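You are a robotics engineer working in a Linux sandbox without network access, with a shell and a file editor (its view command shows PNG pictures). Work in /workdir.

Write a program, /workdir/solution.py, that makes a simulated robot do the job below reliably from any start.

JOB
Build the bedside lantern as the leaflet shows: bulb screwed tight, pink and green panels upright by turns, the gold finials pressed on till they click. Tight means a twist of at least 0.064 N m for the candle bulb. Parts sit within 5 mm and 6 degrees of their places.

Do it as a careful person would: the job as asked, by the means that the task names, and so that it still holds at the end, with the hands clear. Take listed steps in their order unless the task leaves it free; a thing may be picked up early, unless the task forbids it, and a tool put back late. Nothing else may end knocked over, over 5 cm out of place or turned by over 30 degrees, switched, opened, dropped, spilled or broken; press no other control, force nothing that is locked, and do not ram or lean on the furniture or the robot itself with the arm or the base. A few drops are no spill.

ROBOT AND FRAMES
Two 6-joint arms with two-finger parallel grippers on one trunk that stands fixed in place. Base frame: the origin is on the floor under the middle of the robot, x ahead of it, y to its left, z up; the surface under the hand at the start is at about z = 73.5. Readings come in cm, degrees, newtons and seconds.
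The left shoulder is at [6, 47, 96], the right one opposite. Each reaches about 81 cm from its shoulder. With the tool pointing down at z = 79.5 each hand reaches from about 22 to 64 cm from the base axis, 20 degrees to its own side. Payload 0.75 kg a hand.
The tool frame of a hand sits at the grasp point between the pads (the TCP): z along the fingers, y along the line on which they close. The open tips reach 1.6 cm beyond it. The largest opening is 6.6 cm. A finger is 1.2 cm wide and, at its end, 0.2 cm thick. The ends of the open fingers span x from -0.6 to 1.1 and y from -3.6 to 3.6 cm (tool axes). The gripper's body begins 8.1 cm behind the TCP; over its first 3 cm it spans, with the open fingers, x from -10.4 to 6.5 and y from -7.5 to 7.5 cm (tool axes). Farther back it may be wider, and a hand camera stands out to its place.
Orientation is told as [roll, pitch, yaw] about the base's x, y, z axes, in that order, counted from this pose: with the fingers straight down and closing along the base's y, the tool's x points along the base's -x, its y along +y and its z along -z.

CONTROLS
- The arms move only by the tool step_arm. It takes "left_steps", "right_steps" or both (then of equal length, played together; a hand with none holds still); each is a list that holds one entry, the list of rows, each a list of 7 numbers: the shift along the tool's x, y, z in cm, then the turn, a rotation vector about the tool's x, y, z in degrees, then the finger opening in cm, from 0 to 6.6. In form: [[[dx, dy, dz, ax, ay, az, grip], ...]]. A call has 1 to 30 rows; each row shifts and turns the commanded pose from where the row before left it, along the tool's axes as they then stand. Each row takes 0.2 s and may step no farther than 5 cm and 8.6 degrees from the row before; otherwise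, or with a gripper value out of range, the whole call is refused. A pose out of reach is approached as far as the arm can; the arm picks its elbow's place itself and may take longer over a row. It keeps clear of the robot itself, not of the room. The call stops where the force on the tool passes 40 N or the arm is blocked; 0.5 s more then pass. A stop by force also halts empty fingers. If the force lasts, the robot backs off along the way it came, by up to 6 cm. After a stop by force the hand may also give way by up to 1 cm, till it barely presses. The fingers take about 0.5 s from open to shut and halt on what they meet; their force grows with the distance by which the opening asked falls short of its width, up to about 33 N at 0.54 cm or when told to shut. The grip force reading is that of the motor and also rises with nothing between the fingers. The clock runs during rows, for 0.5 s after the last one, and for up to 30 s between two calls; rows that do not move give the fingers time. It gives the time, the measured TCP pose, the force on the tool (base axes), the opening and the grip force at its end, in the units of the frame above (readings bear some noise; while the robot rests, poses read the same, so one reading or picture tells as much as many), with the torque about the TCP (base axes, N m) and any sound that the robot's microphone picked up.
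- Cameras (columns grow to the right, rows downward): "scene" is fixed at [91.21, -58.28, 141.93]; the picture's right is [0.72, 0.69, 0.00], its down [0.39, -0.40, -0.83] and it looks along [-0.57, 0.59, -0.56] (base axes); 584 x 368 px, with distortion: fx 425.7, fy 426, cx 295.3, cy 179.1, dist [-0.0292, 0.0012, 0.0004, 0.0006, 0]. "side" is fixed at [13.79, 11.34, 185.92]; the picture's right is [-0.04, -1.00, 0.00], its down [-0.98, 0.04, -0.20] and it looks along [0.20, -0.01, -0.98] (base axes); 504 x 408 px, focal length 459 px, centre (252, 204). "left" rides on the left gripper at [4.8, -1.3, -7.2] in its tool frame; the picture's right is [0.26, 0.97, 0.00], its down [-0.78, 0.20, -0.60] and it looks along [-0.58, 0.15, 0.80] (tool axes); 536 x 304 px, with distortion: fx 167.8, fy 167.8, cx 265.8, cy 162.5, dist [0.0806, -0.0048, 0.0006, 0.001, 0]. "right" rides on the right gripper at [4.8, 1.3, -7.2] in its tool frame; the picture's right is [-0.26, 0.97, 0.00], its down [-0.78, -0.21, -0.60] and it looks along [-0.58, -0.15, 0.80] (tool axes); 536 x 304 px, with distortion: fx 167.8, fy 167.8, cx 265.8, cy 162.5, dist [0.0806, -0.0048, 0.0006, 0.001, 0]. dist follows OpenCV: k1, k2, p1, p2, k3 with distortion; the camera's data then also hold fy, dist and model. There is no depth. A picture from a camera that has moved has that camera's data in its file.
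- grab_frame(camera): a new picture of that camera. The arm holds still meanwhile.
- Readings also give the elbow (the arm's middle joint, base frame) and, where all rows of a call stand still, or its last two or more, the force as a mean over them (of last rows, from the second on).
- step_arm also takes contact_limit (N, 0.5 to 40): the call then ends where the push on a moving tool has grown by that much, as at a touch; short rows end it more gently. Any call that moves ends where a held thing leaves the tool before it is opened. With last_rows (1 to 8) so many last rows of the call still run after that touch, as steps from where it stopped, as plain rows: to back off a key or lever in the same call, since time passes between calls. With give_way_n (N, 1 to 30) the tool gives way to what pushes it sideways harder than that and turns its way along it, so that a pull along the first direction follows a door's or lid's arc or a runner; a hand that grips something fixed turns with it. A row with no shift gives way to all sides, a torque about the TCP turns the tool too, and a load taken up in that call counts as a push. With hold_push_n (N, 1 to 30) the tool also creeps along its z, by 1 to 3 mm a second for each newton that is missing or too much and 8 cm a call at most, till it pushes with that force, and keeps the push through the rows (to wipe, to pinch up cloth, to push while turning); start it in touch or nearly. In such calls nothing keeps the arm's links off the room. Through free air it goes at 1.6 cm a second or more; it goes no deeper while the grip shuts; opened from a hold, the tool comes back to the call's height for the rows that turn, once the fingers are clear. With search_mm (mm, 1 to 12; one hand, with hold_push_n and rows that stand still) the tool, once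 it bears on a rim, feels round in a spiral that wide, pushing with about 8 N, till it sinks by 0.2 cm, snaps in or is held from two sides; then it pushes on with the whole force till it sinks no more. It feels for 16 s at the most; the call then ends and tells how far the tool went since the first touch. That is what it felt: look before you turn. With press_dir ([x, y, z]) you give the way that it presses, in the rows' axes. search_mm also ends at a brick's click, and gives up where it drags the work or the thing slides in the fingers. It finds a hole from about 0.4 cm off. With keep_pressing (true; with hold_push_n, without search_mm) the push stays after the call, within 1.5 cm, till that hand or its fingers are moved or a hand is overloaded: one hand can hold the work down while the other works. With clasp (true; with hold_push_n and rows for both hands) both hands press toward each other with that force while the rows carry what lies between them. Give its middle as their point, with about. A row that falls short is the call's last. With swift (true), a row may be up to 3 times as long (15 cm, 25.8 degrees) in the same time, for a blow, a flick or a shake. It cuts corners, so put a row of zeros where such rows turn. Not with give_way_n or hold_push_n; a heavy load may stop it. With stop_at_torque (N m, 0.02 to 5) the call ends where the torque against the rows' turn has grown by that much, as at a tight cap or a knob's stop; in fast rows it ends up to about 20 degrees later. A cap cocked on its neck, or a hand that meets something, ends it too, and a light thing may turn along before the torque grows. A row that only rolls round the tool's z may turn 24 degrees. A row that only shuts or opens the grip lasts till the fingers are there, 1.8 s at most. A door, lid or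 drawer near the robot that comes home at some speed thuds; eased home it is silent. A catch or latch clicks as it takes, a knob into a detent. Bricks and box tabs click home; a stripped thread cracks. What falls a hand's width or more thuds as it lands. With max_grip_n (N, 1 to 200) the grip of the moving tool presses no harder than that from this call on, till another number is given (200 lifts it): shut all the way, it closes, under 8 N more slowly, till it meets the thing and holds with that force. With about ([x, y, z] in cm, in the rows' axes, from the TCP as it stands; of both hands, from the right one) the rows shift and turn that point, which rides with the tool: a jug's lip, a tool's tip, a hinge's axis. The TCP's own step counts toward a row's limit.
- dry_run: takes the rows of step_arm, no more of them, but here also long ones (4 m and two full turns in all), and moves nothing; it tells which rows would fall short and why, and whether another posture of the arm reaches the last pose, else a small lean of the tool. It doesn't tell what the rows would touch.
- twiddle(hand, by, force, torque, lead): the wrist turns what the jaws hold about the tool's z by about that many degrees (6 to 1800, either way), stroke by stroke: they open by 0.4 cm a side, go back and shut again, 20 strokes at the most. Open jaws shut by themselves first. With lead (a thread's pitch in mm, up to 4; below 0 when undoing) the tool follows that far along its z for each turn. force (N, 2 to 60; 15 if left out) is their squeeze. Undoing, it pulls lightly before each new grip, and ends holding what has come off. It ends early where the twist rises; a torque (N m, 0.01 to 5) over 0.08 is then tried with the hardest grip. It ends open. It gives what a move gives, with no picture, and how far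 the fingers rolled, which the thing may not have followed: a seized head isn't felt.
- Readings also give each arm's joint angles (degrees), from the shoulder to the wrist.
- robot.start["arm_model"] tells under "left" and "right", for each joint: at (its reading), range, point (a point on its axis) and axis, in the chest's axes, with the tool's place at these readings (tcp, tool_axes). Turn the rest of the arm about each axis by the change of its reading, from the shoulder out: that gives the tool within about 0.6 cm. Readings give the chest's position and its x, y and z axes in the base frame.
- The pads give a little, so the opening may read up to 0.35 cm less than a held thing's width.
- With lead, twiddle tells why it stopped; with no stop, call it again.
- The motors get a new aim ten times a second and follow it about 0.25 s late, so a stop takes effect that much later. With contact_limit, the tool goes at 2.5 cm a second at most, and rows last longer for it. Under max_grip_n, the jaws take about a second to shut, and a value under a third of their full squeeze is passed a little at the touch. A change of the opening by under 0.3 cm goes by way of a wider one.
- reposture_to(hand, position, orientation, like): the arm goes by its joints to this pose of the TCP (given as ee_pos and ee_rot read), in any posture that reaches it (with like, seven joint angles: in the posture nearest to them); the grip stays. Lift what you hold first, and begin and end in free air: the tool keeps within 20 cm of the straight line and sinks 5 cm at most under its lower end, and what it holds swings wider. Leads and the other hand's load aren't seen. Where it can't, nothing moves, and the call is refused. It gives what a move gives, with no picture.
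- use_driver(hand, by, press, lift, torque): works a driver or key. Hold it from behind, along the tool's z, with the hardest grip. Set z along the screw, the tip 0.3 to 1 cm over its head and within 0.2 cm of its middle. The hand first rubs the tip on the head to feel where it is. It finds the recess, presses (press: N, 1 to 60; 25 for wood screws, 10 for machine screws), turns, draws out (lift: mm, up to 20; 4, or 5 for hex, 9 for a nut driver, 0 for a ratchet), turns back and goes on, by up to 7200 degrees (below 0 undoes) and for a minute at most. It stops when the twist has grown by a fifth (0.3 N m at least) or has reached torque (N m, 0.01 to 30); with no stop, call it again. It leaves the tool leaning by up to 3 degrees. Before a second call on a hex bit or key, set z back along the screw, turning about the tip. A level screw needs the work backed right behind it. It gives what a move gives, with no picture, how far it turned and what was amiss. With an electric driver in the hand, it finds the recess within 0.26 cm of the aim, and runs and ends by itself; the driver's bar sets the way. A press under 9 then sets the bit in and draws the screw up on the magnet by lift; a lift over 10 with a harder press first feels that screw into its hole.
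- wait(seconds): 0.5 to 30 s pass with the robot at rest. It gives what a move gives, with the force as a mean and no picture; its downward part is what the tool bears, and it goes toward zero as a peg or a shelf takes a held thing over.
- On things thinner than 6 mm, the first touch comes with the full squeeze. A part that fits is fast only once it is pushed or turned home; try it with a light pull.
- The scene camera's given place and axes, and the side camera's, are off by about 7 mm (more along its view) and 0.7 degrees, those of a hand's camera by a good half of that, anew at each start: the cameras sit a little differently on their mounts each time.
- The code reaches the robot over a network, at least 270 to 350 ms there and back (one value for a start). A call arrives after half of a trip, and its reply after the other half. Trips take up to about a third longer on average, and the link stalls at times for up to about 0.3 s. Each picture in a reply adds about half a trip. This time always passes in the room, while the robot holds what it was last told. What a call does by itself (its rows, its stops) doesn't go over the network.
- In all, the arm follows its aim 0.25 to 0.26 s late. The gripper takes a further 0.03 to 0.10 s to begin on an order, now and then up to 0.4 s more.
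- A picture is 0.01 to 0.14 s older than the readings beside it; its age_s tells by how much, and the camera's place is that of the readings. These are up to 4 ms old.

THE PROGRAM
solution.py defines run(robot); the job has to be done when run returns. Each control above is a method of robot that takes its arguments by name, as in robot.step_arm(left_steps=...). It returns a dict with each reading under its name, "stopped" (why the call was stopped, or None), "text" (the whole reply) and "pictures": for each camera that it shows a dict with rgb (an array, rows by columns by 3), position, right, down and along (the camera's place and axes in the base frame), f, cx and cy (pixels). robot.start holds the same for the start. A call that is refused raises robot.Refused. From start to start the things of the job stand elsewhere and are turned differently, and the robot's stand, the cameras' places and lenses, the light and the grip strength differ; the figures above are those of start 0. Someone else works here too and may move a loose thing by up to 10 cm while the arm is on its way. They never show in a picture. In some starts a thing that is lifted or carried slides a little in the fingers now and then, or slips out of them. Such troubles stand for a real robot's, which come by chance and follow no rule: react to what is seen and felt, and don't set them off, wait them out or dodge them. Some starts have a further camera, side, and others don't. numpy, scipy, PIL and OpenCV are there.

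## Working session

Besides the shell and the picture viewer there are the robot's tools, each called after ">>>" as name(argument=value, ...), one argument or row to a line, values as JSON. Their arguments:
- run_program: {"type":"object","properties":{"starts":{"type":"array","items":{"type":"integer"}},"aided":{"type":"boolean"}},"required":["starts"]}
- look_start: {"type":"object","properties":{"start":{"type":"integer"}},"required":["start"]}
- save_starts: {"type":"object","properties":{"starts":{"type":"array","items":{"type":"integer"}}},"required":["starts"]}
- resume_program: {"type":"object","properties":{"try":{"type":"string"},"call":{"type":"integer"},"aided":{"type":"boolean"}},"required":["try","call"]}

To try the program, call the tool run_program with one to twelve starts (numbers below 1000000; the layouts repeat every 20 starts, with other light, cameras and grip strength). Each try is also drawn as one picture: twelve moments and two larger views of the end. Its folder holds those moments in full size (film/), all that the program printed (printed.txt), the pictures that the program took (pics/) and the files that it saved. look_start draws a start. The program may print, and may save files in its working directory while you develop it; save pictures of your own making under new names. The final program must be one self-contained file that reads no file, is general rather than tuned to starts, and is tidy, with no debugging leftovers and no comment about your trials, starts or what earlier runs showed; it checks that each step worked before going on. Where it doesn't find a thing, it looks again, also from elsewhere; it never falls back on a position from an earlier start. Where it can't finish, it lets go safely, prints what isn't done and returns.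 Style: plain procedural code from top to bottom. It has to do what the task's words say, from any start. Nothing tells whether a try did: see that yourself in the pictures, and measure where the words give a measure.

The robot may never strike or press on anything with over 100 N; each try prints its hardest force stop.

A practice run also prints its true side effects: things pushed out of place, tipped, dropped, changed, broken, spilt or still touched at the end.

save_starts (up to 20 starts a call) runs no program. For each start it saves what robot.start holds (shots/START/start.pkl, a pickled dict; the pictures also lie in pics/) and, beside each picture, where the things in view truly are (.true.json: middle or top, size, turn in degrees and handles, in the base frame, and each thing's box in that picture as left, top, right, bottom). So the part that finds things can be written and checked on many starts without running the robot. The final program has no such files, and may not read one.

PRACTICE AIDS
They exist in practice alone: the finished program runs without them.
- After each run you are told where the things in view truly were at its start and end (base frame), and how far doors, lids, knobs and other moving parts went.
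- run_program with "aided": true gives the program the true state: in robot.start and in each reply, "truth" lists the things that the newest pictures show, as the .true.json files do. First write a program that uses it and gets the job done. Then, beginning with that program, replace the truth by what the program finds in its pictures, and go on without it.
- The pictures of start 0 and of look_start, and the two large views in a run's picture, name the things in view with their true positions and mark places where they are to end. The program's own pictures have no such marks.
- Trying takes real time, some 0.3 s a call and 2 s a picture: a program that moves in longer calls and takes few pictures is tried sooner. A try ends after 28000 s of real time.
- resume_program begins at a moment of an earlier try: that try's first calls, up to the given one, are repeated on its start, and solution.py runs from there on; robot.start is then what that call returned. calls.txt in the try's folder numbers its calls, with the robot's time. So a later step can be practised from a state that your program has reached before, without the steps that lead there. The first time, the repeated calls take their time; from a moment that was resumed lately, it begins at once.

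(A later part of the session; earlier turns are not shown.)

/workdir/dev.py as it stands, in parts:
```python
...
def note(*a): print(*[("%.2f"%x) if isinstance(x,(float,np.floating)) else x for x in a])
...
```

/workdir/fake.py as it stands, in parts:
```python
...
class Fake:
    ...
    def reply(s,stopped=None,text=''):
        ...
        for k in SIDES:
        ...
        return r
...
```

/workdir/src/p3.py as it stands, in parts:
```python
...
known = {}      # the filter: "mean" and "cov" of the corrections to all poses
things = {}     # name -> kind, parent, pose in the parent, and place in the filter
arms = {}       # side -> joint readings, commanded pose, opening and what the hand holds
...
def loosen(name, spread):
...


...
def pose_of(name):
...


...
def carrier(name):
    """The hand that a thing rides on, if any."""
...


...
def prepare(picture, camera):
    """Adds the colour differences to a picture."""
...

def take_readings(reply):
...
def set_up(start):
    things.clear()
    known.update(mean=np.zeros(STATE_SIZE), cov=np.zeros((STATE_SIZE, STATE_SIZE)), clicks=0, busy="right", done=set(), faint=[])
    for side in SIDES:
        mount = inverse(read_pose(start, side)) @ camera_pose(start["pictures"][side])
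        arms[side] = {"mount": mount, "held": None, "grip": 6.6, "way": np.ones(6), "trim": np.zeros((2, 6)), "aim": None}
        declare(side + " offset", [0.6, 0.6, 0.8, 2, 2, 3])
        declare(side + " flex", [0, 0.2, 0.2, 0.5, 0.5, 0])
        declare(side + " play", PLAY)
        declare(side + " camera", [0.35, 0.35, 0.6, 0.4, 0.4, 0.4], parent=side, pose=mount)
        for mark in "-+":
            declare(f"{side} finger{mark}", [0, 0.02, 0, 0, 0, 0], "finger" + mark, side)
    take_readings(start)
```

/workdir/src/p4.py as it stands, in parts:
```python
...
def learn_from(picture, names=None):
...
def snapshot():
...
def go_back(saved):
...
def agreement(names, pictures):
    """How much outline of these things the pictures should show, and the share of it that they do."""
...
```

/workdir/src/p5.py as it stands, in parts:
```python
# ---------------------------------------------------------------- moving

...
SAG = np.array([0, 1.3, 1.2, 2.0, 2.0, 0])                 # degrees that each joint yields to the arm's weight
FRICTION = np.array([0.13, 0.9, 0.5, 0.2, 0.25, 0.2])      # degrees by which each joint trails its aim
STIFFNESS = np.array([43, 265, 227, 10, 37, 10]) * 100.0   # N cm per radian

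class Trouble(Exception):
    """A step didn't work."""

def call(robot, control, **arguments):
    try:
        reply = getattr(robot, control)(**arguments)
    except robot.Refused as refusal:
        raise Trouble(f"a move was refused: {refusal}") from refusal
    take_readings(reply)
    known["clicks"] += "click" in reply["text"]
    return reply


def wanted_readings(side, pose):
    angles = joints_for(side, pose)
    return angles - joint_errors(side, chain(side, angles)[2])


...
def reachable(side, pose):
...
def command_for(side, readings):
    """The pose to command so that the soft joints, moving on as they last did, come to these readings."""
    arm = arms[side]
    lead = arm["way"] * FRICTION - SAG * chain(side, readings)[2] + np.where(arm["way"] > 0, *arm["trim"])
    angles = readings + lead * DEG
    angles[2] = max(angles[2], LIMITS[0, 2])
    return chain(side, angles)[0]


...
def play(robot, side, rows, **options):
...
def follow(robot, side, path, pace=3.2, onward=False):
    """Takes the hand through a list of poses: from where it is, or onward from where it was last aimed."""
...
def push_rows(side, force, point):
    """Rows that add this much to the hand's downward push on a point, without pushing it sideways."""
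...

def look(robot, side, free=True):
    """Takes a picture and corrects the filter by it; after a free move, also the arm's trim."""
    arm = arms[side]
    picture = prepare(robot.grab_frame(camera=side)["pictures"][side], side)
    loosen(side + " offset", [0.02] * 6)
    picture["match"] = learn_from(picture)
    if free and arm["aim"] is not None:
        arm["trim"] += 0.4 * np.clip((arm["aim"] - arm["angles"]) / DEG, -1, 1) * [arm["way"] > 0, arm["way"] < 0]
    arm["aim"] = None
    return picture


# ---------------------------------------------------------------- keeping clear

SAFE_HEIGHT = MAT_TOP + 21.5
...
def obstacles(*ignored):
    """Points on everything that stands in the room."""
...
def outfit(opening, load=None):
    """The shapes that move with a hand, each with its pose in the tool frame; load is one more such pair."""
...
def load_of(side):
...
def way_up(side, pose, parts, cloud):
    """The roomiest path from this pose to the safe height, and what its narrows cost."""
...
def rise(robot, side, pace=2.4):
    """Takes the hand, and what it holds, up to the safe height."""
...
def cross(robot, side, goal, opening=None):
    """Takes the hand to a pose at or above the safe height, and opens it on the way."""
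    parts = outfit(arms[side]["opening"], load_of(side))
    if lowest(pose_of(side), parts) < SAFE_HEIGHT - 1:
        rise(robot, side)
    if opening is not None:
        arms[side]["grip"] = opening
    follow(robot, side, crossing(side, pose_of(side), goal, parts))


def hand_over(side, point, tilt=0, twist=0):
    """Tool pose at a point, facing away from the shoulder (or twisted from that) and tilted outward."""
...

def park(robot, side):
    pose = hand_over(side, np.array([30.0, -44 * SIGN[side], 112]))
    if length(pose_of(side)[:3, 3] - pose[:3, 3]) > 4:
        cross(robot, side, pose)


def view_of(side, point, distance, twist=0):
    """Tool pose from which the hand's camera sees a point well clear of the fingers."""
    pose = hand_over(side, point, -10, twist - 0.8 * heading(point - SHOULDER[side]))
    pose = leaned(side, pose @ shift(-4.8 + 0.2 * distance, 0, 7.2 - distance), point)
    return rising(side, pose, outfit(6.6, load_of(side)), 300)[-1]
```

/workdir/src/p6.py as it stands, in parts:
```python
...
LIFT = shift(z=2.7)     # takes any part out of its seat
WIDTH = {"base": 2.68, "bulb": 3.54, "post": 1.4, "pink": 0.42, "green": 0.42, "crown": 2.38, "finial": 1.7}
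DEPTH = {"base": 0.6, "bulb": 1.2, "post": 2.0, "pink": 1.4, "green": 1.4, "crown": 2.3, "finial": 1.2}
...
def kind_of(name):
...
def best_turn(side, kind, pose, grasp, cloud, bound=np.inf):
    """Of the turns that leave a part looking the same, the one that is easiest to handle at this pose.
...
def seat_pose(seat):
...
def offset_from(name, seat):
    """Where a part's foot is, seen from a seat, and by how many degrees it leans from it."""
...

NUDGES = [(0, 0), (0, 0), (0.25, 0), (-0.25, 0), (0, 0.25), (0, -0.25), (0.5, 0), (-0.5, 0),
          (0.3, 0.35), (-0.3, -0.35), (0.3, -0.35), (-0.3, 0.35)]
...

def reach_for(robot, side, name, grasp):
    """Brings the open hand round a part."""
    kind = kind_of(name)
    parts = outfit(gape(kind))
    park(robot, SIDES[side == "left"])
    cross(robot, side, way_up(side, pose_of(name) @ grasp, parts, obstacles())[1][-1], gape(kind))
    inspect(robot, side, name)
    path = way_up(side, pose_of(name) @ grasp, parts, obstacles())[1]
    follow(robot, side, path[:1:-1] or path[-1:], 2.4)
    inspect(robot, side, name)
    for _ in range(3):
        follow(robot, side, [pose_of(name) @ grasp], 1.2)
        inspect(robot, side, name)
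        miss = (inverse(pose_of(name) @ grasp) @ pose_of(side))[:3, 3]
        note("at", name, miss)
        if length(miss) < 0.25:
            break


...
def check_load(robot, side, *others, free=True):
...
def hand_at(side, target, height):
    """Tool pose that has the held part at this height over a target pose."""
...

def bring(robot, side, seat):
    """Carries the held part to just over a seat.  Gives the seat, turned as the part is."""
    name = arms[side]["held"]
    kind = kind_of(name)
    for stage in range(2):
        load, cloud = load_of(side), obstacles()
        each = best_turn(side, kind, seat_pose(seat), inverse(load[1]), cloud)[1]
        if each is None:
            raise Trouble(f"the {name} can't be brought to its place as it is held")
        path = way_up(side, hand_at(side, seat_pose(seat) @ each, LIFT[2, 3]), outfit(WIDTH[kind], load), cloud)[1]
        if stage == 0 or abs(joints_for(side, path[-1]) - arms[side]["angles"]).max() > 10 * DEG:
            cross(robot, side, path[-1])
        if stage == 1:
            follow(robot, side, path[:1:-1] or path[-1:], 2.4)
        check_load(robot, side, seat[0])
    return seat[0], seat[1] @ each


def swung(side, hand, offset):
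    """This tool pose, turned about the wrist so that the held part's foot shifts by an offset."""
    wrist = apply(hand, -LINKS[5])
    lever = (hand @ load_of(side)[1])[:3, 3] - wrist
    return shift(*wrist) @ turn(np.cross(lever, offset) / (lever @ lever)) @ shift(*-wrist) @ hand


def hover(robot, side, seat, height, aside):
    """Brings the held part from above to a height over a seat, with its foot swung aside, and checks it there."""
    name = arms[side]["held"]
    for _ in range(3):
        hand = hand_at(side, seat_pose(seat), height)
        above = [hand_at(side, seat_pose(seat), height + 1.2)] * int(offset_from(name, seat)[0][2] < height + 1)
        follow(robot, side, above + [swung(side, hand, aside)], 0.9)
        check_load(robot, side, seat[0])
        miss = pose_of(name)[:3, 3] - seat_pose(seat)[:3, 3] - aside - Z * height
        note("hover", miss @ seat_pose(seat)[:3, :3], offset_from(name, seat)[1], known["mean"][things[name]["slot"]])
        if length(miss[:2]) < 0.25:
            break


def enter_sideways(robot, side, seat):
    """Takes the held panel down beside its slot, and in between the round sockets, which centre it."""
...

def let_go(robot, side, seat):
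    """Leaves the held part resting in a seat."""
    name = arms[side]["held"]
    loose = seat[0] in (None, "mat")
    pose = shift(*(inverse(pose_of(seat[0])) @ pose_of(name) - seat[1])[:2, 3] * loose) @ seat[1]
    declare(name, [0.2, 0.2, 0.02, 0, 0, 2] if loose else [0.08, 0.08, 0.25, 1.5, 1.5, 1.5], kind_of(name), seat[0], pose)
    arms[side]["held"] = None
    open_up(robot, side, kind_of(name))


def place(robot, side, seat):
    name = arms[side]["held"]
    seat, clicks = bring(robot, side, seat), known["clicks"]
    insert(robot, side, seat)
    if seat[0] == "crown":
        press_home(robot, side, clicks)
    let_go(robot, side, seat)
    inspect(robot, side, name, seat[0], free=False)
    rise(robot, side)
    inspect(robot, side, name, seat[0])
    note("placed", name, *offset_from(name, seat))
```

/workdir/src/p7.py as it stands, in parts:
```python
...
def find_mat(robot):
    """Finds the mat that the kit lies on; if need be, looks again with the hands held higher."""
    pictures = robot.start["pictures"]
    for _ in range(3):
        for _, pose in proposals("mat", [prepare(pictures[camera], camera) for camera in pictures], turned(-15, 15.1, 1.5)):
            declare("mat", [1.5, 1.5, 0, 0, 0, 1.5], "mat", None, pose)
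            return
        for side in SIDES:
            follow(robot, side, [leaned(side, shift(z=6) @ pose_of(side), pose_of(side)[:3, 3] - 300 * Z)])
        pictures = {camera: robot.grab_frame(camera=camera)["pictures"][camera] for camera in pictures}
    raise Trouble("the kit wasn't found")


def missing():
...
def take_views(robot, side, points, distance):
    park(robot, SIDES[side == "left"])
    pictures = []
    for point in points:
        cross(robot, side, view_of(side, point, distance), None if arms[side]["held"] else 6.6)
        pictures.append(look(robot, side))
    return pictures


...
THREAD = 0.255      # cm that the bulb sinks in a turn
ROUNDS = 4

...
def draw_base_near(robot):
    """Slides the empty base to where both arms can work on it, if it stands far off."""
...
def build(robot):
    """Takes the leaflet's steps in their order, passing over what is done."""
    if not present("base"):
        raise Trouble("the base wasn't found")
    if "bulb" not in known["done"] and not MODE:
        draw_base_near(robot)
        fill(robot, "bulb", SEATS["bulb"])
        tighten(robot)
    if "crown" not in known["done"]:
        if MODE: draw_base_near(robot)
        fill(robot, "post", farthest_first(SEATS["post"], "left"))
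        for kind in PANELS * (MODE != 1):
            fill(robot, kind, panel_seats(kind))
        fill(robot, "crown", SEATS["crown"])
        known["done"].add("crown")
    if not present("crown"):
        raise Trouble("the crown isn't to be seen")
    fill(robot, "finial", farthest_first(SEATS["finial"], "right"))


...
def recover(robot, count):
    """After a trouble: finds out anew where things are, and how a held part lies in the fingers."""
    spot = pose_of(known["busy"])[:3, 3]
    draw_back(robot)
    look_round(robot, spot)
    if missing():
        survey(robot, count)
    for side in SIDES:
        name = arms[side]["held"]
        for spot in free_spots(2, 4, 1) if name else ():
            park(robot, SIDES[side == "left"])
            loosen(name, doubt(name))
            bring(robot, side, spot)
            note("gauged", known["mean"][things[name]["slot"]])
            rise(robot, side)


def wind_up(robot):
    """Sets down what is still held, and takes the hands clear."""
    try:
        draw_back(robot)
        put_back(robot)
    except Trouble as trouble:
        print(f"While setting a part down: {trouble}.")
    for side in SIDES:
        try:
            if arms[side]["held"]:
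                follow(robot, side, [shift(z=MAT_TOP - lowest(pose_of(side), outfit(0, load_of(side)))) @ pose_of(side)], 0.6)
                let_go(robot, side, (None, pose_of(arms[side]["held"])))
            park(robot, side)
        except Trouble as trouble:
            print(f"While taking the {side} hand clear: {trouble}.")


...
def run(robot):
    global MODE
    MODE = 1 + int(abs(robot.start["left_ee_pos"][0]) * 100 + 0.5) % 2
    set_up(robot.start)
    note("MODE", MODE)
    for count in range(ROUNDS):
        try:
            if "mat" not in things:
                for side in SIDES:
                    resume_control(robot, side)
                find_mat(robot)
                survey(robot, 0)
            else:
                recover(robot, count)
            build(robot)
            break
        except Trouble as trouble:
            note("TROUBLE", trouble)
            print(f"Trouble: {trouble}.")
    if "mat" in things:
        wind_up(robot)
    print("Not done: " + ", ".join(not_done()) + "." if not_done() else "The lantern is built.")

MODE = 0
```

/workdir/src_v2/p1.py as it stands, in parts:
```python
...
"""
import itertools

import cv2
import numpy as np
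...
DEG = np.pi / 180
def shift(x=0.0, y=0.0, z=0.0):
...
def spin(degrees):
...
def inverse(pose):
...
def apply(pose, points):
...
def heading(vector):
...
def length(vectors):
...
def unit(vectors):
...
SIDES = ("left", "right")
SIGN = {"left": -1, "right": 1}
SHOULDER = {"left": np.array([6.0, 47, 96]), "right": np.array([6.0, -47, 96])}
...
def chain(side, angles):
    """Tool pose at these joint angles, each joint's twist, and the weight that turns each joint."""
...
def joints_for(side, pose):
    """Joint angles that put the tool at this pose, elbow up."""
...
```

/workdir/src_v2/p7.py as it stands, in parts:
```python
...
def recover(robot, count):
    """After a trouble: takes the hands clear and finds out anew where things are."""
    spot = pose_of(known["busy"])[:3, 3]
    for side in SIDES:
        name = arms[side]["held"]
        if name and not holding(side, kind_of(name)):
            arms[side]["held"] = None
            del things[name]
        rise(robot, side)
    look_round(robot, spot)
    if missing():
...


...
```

View /workdir/v/a.png

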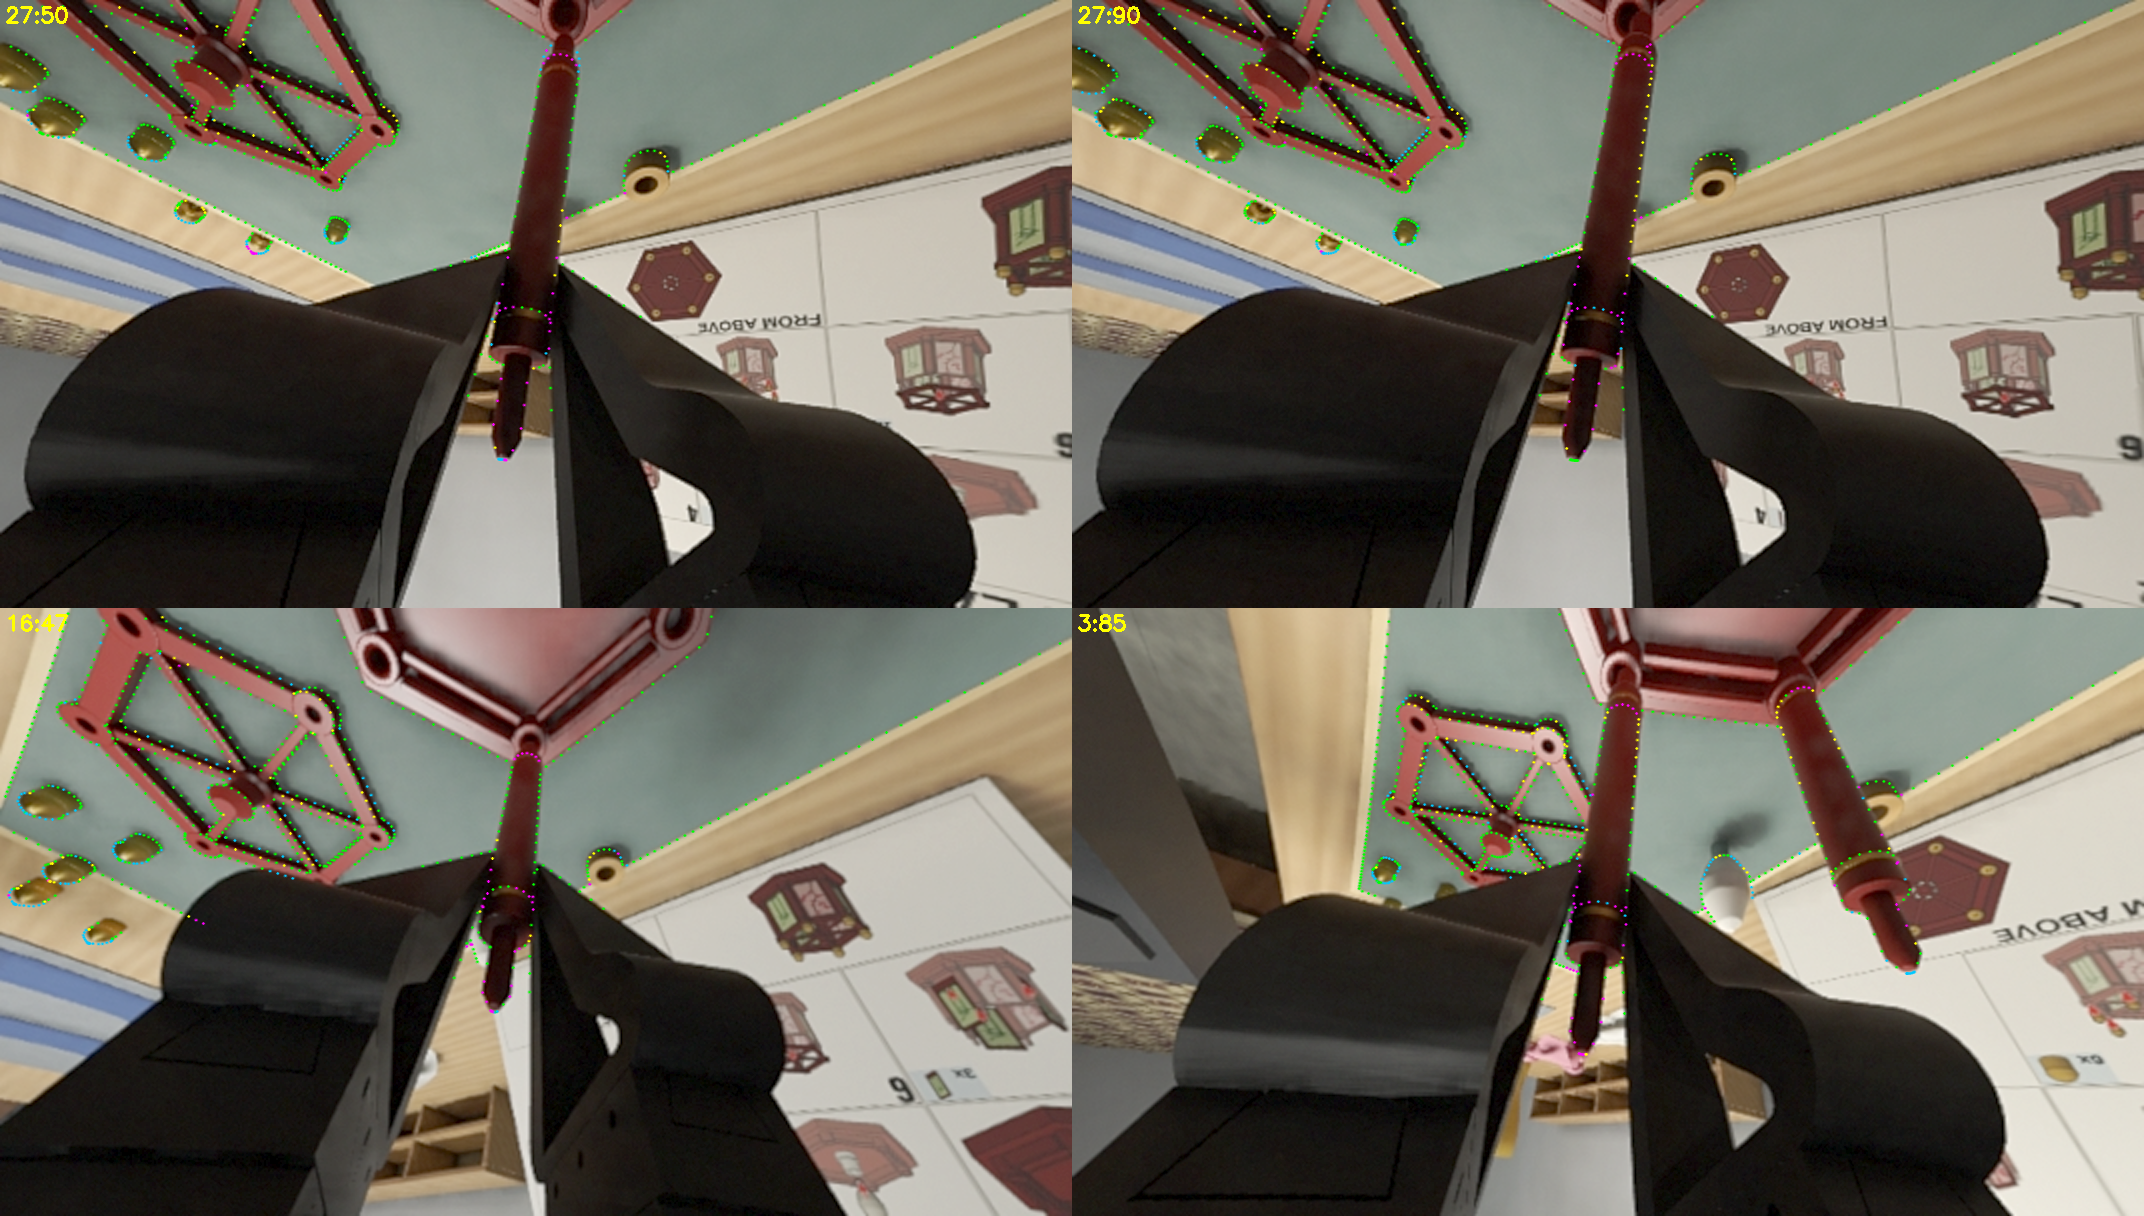

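```bash
cd /workdir && for s in 8 20 27 29; do echo == $s; grep -m3 -B6 -A3 "heard" runs/012_start$s/notes.txt | grep -v "inspect\|again" | cut -c1-130 | head -24; done; grep -h -o "heard: [a-z ,]*" runs/01*/notes.txt | sort | uniq -c
```

```text
== 8
[244 413s] hover [ 0.04 -0.09  0.2 ] 0.38 [ 0.02  0.01 -0.02 -0.01  0.06  0.03]
[245 416s] lower 0.75 [0.04 0.04 0.95] [1.4 2.  3.1]
[246 418s] lower 0.25 [0.05 0.06 0.47] [1.  0.7 2.8]
[247 419s] lower -0.20 [0.03 0.07 0.2 ] [1.9 1.8 4.3]
[248 420s] step_arm ['heard: snap']
[248 420s] press [50.18  2.72 91.35] [ 0.7  1.  11.5]
[249 421s] press [49.99  2.59 91.31] [-0.5 -1.2 18.8]
[250 422s] press [49.82  2.38 91.  ] [ 4.8  5.5 24.5]
[251 423s] press [49.77  2.36 90.96] [ 9.5  9.5 33.6]
[252 425s] step_arm ['heard: pop', 'stops so far: 1, the hardest at 44 N', 'stopped in row 1 (right hand): the force on the tool p
[253 426s] reposture_to ['heard: snap', 'stops so far: 1, the hardest at 44 N']
[253 426s] TROUBLE the right arm was stopped: stopped in row 1 (right hand): the force on the tool passed its limit at 44 N (the r
[254 428s] step_arm ['heard: pop', 'stops so far: 1, the hardest at 44 N']
[255 432s] step_arm ['stops so far: 1, the hardest at 44 N']
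== 20
[268 454s] hover [-0.2   0.15 -0.6 ] 0.56 [-0.02  0.   -0.17 -0.05 -0.12  0.1 ]
[270 457s] hover [-0.05  0.08 -0.11] 0.07 [-0.01  0.01 -0.18 -0.06 -0.15  0.12]
[271 459s] lower 0.75 [ 0.08 -0.04  0.84] [2.2 1.7 3.5]
[272 461s] lower 0.25 [ 0.08 -0.11  0.35] [1.2 0.9 3.1]
[273 462s] step_arm ['heard: snap']
[273 462s] lower -0.20 [ 0.08 -0.22  0.22] [2.7 2.5 5.2]
[274 464s] press [46.12 13.56 91.5 ] [-2.5 -4.9 10.2]
[275 464s] press [46.07 13.38 91.03] [ 0.1 -0.1 18.3]
[276 466s] press [45.99 13.2  91.  ] [ 2.3  4.7 26.1]
[277 467s] step_arm ['heard: pop', 'stops so far: 1, the hardest at 40 N', 'stopped in row 1 (right hand): the force on the tool p
[278 468s] reposture_to ['heard: snap', 'stops so far: 1, the hardest at 40 N']
[278 468s] TROUBLE the right arm was stopped: stopped in row 1 (right hand): the force on the tool passed its limit at 40 N (the r
[279 470s] step_arm ['heard: pop', 'stops so far: 1, the hardest at 40 N']
[280 476s] step_arm ['stops so far: 1, the hardest at 40 N']
== 27
[320 552s] hover [-0.02  0.17 -0.32] 0.08 [-0.05  0.    0.04  0.   -0.16  0.04]
[321 554s] lower 0.75 [0.06 0.18 0.46] [-4.5 -4.4  1.5]
[322 556s] step_arm ['heard: snap']
[322 556s] lower 0.25 [-0.01 -0.05  0.14] [2.7 3.8 4. ]
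[323 557s] lower -0.20 [-0.03 -0.29  0.11] [6.4 8.2 8.6]
[324 558s] press [44.95  3.08 91.37] [ 6.4  6.5 14.3]
[325 559s] press [44.75  2.83 91.33] [-1.3 -0.9 18.6]
[326 560s] press [44.67  2.73 91.29] [ 3.2  3.5 28.2]
[327 562s] press [44.55  2.58 91.29] [ 1.3  1.8 31.8]
[328 563s] step_arm ['heard: pop', 'stops so far: 1, the hardest at 42 N', 'stopped in row 1 (right hand): the force on the tool p
[329 564s] reposture_to ['heard: snap', 'stops so far: 1, the hardest at 42 N']
[329 564s] TROUBLE the right arm was stopped: stopped in row 1 (right hand): the force on the tool passed its limit at 42 N (the r
[330 566s] step_arm ['heard: pop', 'stops so far: 1, the hardest at 42 N']
[331 571s] step_arm ['stops so far: 1, the hardest at 42 N']
== 29
[232 393s] held [ 0.1   0.08 -0.54  0.3   0.42 -0.18]
[239 406s] hover [ 0.06 -0.15 -0.1 ] 0.23 [ 0.17  0.08 -0.64  0.57 -0.97 -0.39]
[240 408s] lower 0.75 [-0.06  0.08  0.82] [1.3 2.8 4.8]
[241 410s] step_arm ['heard: snap']
[241 410s] lower 0.25 [-0.16  0.24  0.67] [-1.9 -3.1  6.1]
--
[375 684s] find post 5 0.09 [ 27.   -45.51  75.13] 0.00
[375 684s] find post 5 0.08 [ 27.67 -40.79  75.13] 0.00
[375 684s] find post 5 0.13 [33.6   3.86 76.37] 1.00
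[375 684s] missing ['post 5', 'crown']
[376 714s] TROUBLE the finial 1 can't be brought to its place as it is held
[380 726s] step_arm ['heard: pop', 'stops so far: 1, the hardest at 46 N', 'stopped in row 7 (right hand): the force on the tool p
[381 727s] reposture_to ['stops so far: 1, the hardest at 46 N']
[382 729s] step_arm ['stops so far: 2, the hardest at 46 N', 'stopped in row 9 (right hand): the force on the tool passed its limi
[383 730s] reposture_to ['stops so far: 2, the hardest at 46 N']
      9 heard: pop
      9 heard: snap
      2 heard: thud
```

```bash
cd /workdir && cp -r src src_v3 && python - <<'E'
def sub(f,old,new,count=1):
    s=open(f).read(); assert old in s,(f,old); open(f,'w').write(s.replace(old,new,count))
def between(f,a,b,new):
    s=open(f).read(); i=s.index(a); j=s.index(b,i) if b else len(s); open(f,'w').write(s[:i]+new+s[j:])
sub('src/p1.py','SIGN = {','OTHER = {"left": "right", "right": "left"}\nSIGN = {')
f='src/p3.py'
sub(f,'clicks=0, busy="right", done=set(), faint=[])','snapped=False, busy="right",\n                 done=set(), faint=[])')
sub(f,'"trim": np.zeros((2, 6)), "aim": None}','"aim": None, "watching": False}')
f='src/p5.py'
between(f,'SAG = ','STIFFNESS','''SAG = np.array([0, 1.55, 1.2, 5.3, 3.3, 0])                # degrees that each joint yields to the arm's weight
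FRICTION = np.array([0.12, 0.21, 0.46, 0.1, 0.16, 0.12])   # degrees by which each joint trails its aim
DRAG = np.array([0, 0.82, 0, 0, 0, 0])                     # and how that grows with the weight
''')
between(f,'def call(','def wanted_readings','''def listen(reply):
    """Notes whether a finial has snapped on, or has popped off again."""
    for sound in re.findall("snap|click|pop", " ".join(re.findall("heard:.*", reply.get("text", "")))):
        known["snapped"] = sound != "pop"
    return reply


def call(robot, control, **arguments):
    try:
        take_readings(reply := listen(getattr(robot, control)(**arguments)))
    except robot.Refused as refusal:
        raise Trouble(f"a move was refused: {refusal}") from refusal
    return reply


''')
sub('src/p1.py','import itertools\n','import itertools\nimport re\n')
between(f,'    arm = arms[side]\n    lead =','    angles[2] = max','''    load = chain(side, readings)[2]
    angles = readings + (arms[side]["way"] * (FRICTION + DRAG * abs(load)) - SAG * load) * DEG
''')
between(f,'def look(','# ------------------------------------------','''def look(robot, side, free=True):
    """Takes a picture and corrects the filter by it.  After a free move, also learns how the arm's aim drifts."""
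    arm = arms[side]
    picture = prepare(listen(robot.grab_frame(camera=side))["pictures"][side], side)
    loosen(side + " offset", [0.02] * 6)
    picture["match"] = learn_from(picture)
    if free and arm["aim"] is not None:
        gain = 0.2 / max(1, length((arm["read"] - chain(side, arm["aim"])[0])[:3, 3]) / 0.5)
        arm["command"] = chain(side, joints_for(side, arm["command"]) + gain * (arm["angles"] - arm["aim"]))[0]
    arm["aim"] = None
    return picture


''')
sub(f,'''    if opening is not None:
        arms[side]["grip"] = opening
''','''    arms[side].update(grip=arms[side]["grip"] if opening is None else opening, watching=False)
''')
between(f,'def park(','def view_of','''def park(robot, side):
    pose = hand_over(side, np.array([30.0, -44 * SIGN[side], 112]))
    if length(pose_of(side)[:3, 3] - pose[:3, 3]) > 4:
        cross(robot, side, pose)


def make_room(robot, side, spot):
    """Parks a hand, unless it is watching well away from this spot."""
    if not arms[side]["watching"] or length((pose_of(side)[:3, 3] - spot)[:2]) < 24:
        park(robot, side)


def watch(robot, side):
    """Brings a hand to where its camera sees the base from the side."""
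    way = (pose_of("base")[:3, 3] - SHOULDER[side]) * [1, 1, 0]
    pose = hand_over(side, SHOULDER[side] + way - 29 * unit(way) + 7 * Z, 38)
    if length(way) > 50 and reachable(side, pose) and length(pose_of(side)[:3, 3] - pose[:3, 3]) > 4:
        cross(robot, side, pose, 6.6)
        arms[side]["watching"] = True


''')
f='src/p6.py'
sub(f,'"crown": 2.38, "finial": 1.7}','"crown": 2.3, "finial": 1.8}')
between(f,'NUDGES =','def reach_for','''NUDGES = [(0, 0), (0, 0), (0.2, 0), (-0.2, 0), (0, 0), (0, 0.25), (0, -0.25), (0.38, 0), (-0.38, 0),
          (0.2, 0.25), (-0.2, -0.25), (0.2, -0.25), (-0.2, 0.25)]


def doubt(name):
    """The spread by which a thing may have shifted unseen."""
    if carrier(name):
        return np.array([0.25, 0.04, 0.5, 0.4, 5, 1])
    return np.array([0.5, 0.5, 0.05, 0, 0, 8] if things[name]["parent"] in (None, "mat") else [0.15, 0.15, 0.4, 3, 3, 2])


def refit(name, pictures):
    """Fits a thing anew, as if it had shifted, and keeps the fit if it is clearly better.  Tells whether it is."""
    saved, share = snapshot(), agreement([name], pictures)[1]
    loosen(name, doubt(name))
    for picture in pictures:
        learn_from(picture, [name])
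    better = agreement([name], pictures)[1]
    note("again", name, share, better, known["mean"][things[name]["slot"]] - saved[0][things[name]["slot"]])
    if better < max(0.5, share + 0.12):
        go_back(saved)
    return better >= max(0.5, share + 0.12)


def inspect(robot, side, *names, free=True):
    """Looks, also with a hand that watches the base, and makes sure that things are where they are taken to be."""
    names = [name for name in names if name not in (None, "mat")]
    for name in names:
        loosen(name, doubt(name) * (0.03 if carrier(name) else 0.1))
    cameras = [OTHER[side]] * ("base" in names and arms[OTHER[side]]["watching"]) + [side]
    pictures = [look(robot, camera, free) for camera in cameras]
    note("inspect", *["%s %.0f/%.2f" % (name, *picture["match"].get(name, (0, 0))) for name in names for picture in pictures])
    for name in names:
        matches = np.array([picture["match"].get(name, (0, 0)) for picture in pictures])
        due, met = matches[:, 0].sum(), matches.prod(1).sum()
        if due < 8 or met > due * (0.8 if carrier(name) else 0.55) or (name == "bulb" and "base" in names):
            continue
        if not refit(name, pictures) and not carrier(name) and met < 0.3 * due / (1 + known["faint"].count(name)):
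            known["faint"].append(name)
            raise Trouble(f"the {name} isn't where it was")


''')
sub(f,'    park(robot, SIDES[side == "left"])\n','    make_room(robot, OTHER[side], pose_of(name)[:3, 3])\n')
between(f,'def bring(','def let_go','''def bring(robot, side, seat):
    """Carries the held part to just over a seat.  Gives the seat, turned as the part is."""
    name = arms[side]["held"]
    kind = kind_of(name)
    if seat[0] == "base":
        watch(robot, OTHER[side])
    else:
        make_room(robot, OTHER[side], seat_pose(seat)[:3, 3])
    for stage in range(2):
        load, cloud = load_of(side), obstacles()
        each = best_turn(side, kind, seat_pose(seat), inverse(load[1]), cloud)[1]
        if each is None:
            known["goal"] = arms[side]["origin"]
            raise Trouble(f"the {name} can't be brought to its place as it is held")
        path = way_up(side, hand_at(side, seat_pose(seat) @ each, LIFT[2, 3]), outfit(WIDTH[kind], load), cloud)[1]
        if stage == 0 or abs(joints_for(side, path[-1]) - arms[side]["angles"]).max() > 10 * DEG:
            cross(robot, side, path[-1])
        if stage == 1:
            follow(robot, side, path[:1:-1] or path[-1:], 2.4)
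        check_load(robot, side, seat[0])
    return seat[0], seat[1] @ each


def hover(robot, side, seat):
    """Brings the held part from above to just over a seat, and checks it there."""
    name = arms[side]["held"]
    height = DEPTH[kind_of(name)] + 0.6
    for _ in range(3):
        heights = [height + 0.8] * int(offset_from(name, seat)[0][2] < height + 0.4) + [height]
        follow(robot, side, [hand_at(side, seat_pose(seat), each) for each in heights], 0.9)
        check_load(robot, side, seat[0])
        foot, lean = offset_from(name, seat)
        note("hover", foot, lean, known["mean"][things[name]["slot"]])
        if length(foot[:2]) < 0.35 and foot[2] > height - 0.45:
            break


def lower(robot, side, seat):
    """Lowers the held part in short steps, so that it can only bear lightly on a rim.  Tells if it went in."""
    name = arms[side]["held"]
    kind = kind_of(name)
    for k, height in enumerate((DEPTH[kind] - 0.4, DEPTH[kind] - 1, -0.2)):
        follow(robot, side, [hand_at(side, seat_pose(seat), height)], 0.5, k > 0)
        foot = offset_from(name, seat)[0]
        note("lower", height, foot, arms[side]["force"])
        if known["snapped"] or foot[2] > max(height + 0.27, DEPTH[kind] - 0.85):
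            break
    return known["snapped"] or foot[2] < min(0.8, DEPTH[kind] - 0.5)


def press_home(robot, side):
    """Pushes the held finial on ever harder, till it snaps.  Tells whether it did."""
    for _ in range(4):
        if not known["snapped"]:
            play(robot, side, push_rows(side, 5, pose_of(arms[side]["held"])[:3, 3]))
            note("press", pose_of(arms[side]["held"])[:3, 3], arms[side]["force"])
    return known["snapped"]


def insert(robot, side, seat):
    """Sets the held part into a seat.  Whenever it lands on the rim, it is looked at and tried anew."""
    name = arms[side]["held"]
    for nudge in NUDGES:
        nudge = apply(spin(heading(pose_of(side)[:3, 1]) - 90), [*nudge, 0])
        nudged = seat[0], shift(*nudge @ pose_of(seat[0])[:3, :3]) @ seat[1]
        hover(robot, side, nudged)
        known["snapped"] = False
        if lower(robot, side, nudged) and (seat[0] != "crown" or press_home(robot, side)):
            return
        loosen(name, doubt(name) * [0.2, 0.2, 0.15, 0.2, 0.25, 0.2])
    known["goal"] = arms[side]["origin"]
    raise Trouble(f"the {name} doesn't go into its place")


''')
between(f,'def place(',None,'''def place(robot, side, seat):
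    name = arms[side]["held"]
    seat = bring(robot, side, seat)
    insert(robot, side, seat)
    let_go(robot, side, seat)
    if seat[0] == "crown" and known["snapped"]:
        known["done"].add(name)
    inspect(robot, side, name, seat[0], free=False)
    rise(robot, side)
    inspect(robot, side, name, seat[0])
    note("placed", name, *offset_from(name, seat))
''')
f='src/p7.py'
sub(f,'    park(robot, SIDES[side == "left"])\n    pictures = []','    park(robot, OTHER[side])\n    pictures = []')
between(f,'''    for side in SIDES:
        name = arms[side]["held"]
        for spot in free''','def wind_up','''    for side in SIDES:
        if arms[side]["held"]:
            loosen(arms[side]["held"], 0.3 * doubt(arms[side]["held"]))


''')
sub(f,'and how a held part lies in the fingers."""','."""'); sub(f,'things are, ."""','things are."""')
sub(f,' and not MODE',''); sub(f,'        if MODE: draw_base_near(robot)\n',''); sub(f,' * (MODE != 1)','')
sub(f,'''    global MODE
    MODE = 1 + int(abs(robot.start["left_ee_pos"][0]) * 100 + 0.5) % 2
''',''); sub(f,'    note("MODE", MODE)\n',''); sub(f,'\nMODE = 0\n',''); sub(f,'ROUNDS = 4','ROUNDS = 8')
E
tail -5 src/p7.py; cat fake.py
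```

```text
            note("TROUBLE", trouble)
            print(f"Trouble: {trouble}.")
    if "mat" in things:
        wind_up(robot)
    print("Not done: " + ", ".join(not_done()) + "." if not_done() else "The lantern is built.")
# kinematic dry run of the whole job on a layout's truth
from dev import *
import dev
class Fake:
    class Refused(Exception): pass
    def __init__(s,n):
        s.start=load(n); s.q={k:joints_for(k,read_pose(s.start,k)) for k in SIDES}; s.cmd={k:read_pose(s.start,k) for k in SIDES}; s.op={k:6.6 for k in SIDES}; s.t=0; s.turned=0; s.n=0; s.room=2
    def reply(s,stopped=None,text=''):
        r=dict(stopped=stopped,text=text,time=s.t); s.n+=1
        for k in SIDES:
            T=chain(k,s.q[k])[0]; r[k+'_ee_pos']=T[:3,3]; r[k+'_ee_rot']=Rotation.from_matrix((T@DOWN)[:3,:3]).as_euler('xyz',degrees=True)
            r[k+'_opening']=s.op[k]; r[k+'_contact_force']=[0,0,0]; r[k+'_moment']=[0,0,0]
        return r
    def settle(s,k):
        c=joints_for(k,s.cmd[k]); c=c+SAG*chain(k,c)[2]*DEG; s.q[k]=np.clip(s.q[k],c-FRICTION*DEG,c+FRICTION*DEG)
    def step_arm(s,**kw):
        k='left' if 'left_steps' in kw else 'right'; text=''; stopped=None
        rows=kw[k+'_steps'][0]; assert len(rows)<=30; s.t+=1+.2*len(rows)
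        for r in rows:
            assert length(np.array(r[:3]))<=5 and length(np.array(r[3:6]))<=8.6
            s.cmd[k]=s.cmd[k]@shift(*r[:3])@turn(np.array(r[3:6])*DEG)
            if len(rows)>1: s.settle(k)
            if stretch(k,s.cmd[k])>60.55: text='out of reach'
            q=joints_for(k,s.cmd[k])
            if (q<LIMITS[0]-3*DEG).any() or (q>LIMITS[1]+3*DEG).any(): print('   limit',k,q/DEG,s.cmd[k][:3,3],[f.name for f in __import__('traceback').extract_stack()[1:-3]])
            if 'stop_at_torque' in kw:
                s.turned+=8
                if s.turned>1080: stopped='torque'; break
            if r[6]==0 and s.op[k]>0 and not arms[k]['held']:
                T=chain(k,s.q[k])[0]; n=min([n for n in bodies() if kind_of(n) in WIDTH],key=lambda n:min(length((pose_of(n)@g)[:3,3]-T[:3,3]) for g in GRASPS[kind_of(n)])); s.op[k]=WIDTH[kind_of(n)]-.1
            elif r[6]>0: s.op[k]=r[6]
            if arms[k]['held'] and 'finial' in arms[k]['held'] and len(rows)==1: text='click'
            if len(rows)>6 and 'stop_at_torque' not in kw:
                T=chain(k,s.q[k])[0]; c=clearance(k,T,outfit(s.op[k]),s.cloud())
                if c<0.0: print('   touch',k,'%.2f'%c,T[:3,3],arms[k]['held'])
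        return s.reply(stopped,text)
    def cloud(s):
        if getattr(s,'cn',None)!=s.n: s.cn=s.n; s.c=obstacles()
        return s.c
    def reposture_to(s,hand,position,orientation,like):
        s.cmd[hand]=read_pose({hand+'_ee_pos':position,hand+'_ee_rot':orientation},hand); s.settle(hand); return s.reply()
def fake_look(robot,side,free=True):
    arms[side]['aim']=None; robot.t+=.5; return {'match':{}}
dev.look=fake_look
dev.review=lambda p:None
def setup(n):
    robot=Fake(n); set_up(robot.start); find_mat(robot); M=pose_of('mat'); c={}
    for t in truth(n):
        k=KIND[t['name']]; c[k]=c.get(k,0)+1; name=NAMES[k][c[k]-1]; P=shift(*t['centre'][:2],MAT_TOP)@spin(t['yaw'])
        if k!='finial': declare(name,[0]*6,k,None,P)
        if k in HOLDERS: declare('holder of '+name,[0]*6,HOLDERS[k],None,P)
    B=pose_of('base')[:3,3]; b=apply(M,[9,-11,0])
    declare('bulb',[0]*6,'bulb',None,shift(*b)); declare('ring',[0]*6,'ring',None,M@shift(14,-5))
    for k,(x,y) in enumerate([(3.5,-38.5),(-7.5,-35.5),(-7.4,-43.6),(-18,-50.6),(-13,-35.6),(-3.2,-46.2)]):
        declare(f'finial {k+1}',[0]*6,'finial',None,M@shift(x,y)@(shift(z=-.25)@lying(1.1,.85)[18] if (k==5 and n in(0,7,10,11)) or (k==2 and n==7) else np.eye(4)))
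    for k in SIDES: resume_control(robot,k)
    return robot
if __name__=='__main__':
  for n in map(int,sys.argv[1:]):
    robot=setup(n); plans=[]; t=time.time()
    dev.note=lambda *a: plans.append('%s%s%s%.0f/%.1f'%((a[2] or '-')[0].upper(),(a[3] or '--')[:2],a[4][:1].upper(),a[5] or 0,a[1])) if a[0]=='plan' else None
    print(n,'base',pose_of('base')[:2,3],[round(length(pose_of('base')[:2,3]-SHOULDER[k][:2])) for k in SIDES])
    try: survey(robot,0); survey(robot,1); build(robot); wind_up(robot); print(not_done())
    except Trouble as e: print('   TROUBLE',e)
    print('   ',' '.join(plans),'| %.0f s %d calls cpu %.0f'%(robot.t,robot.n,time.time()-t),flush=True)
```

```bash
cd /workdir && ls && wc -l src/*.py && cat mk.sh
```

```text
D.pkl
ba.py
dev.py
e1.py
e2.py
ex2.py
ex3.py
fake.py
fg.py
fg2.py
fr.py
g1.pkl
g1.py
geo.py
head0.py
jid.pkl
jid.py
jid2.py
jid3.py
jid4.py
jid5.pkl
jid5.py
jid6.py
jid7.py
jp.pkl
jt.py
kin.py
mk.sh
mod.py
o1.txt
o2.txt
ov.py
ov2.py
par.pkl
pics
rec.py
runs
sf.py
sf1.py
sf2.py
shots
solution.py
src
src_v1
src_v2
src_v3
start0
t.py
t1.pkl
t1.py
t10.py
t11.py
t12.py
t13.py
t14.py
t15.py
t16.py
t17.py
t18.py
t19.py
t2.py
t20.py
t21.py
t22.py
t3.py
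t4.py
t5.py
t6.py
t7.py
t8.py
t9.py
util.py
v
zc.py
zf.py
  110 src/p1.py
  101 src/p2.py
  284 src/p3.py
  193 src/p4.py
  291 src/p5.py
  330 src/p6.py
  295 src/p7.py
 1604 total
#!/bin/bash
# dev build: ./mk.sh [exp.py|-] [run start call]   (with run/start/call: embeds that checkpoint for resume_program)
cd /workdir; X=$1; [ "$X" = "-" ] && X=; cat src/p[0-9].py $X rec.py > solution.py
[ -n "$2" ] && python - >> solution.py <<P
import pickle,base64,glob
cp=pickle.load(open(glob.glob('runs/%03d_start$3*'%int('$2'))[0]+'/cp.pkl','rb'))
print('RESUME = (%d, %r)'%($4,base64.b64encode(cp[$4])))
P
python -c "import ast;ast.parse(open('solution.py').read())"
```

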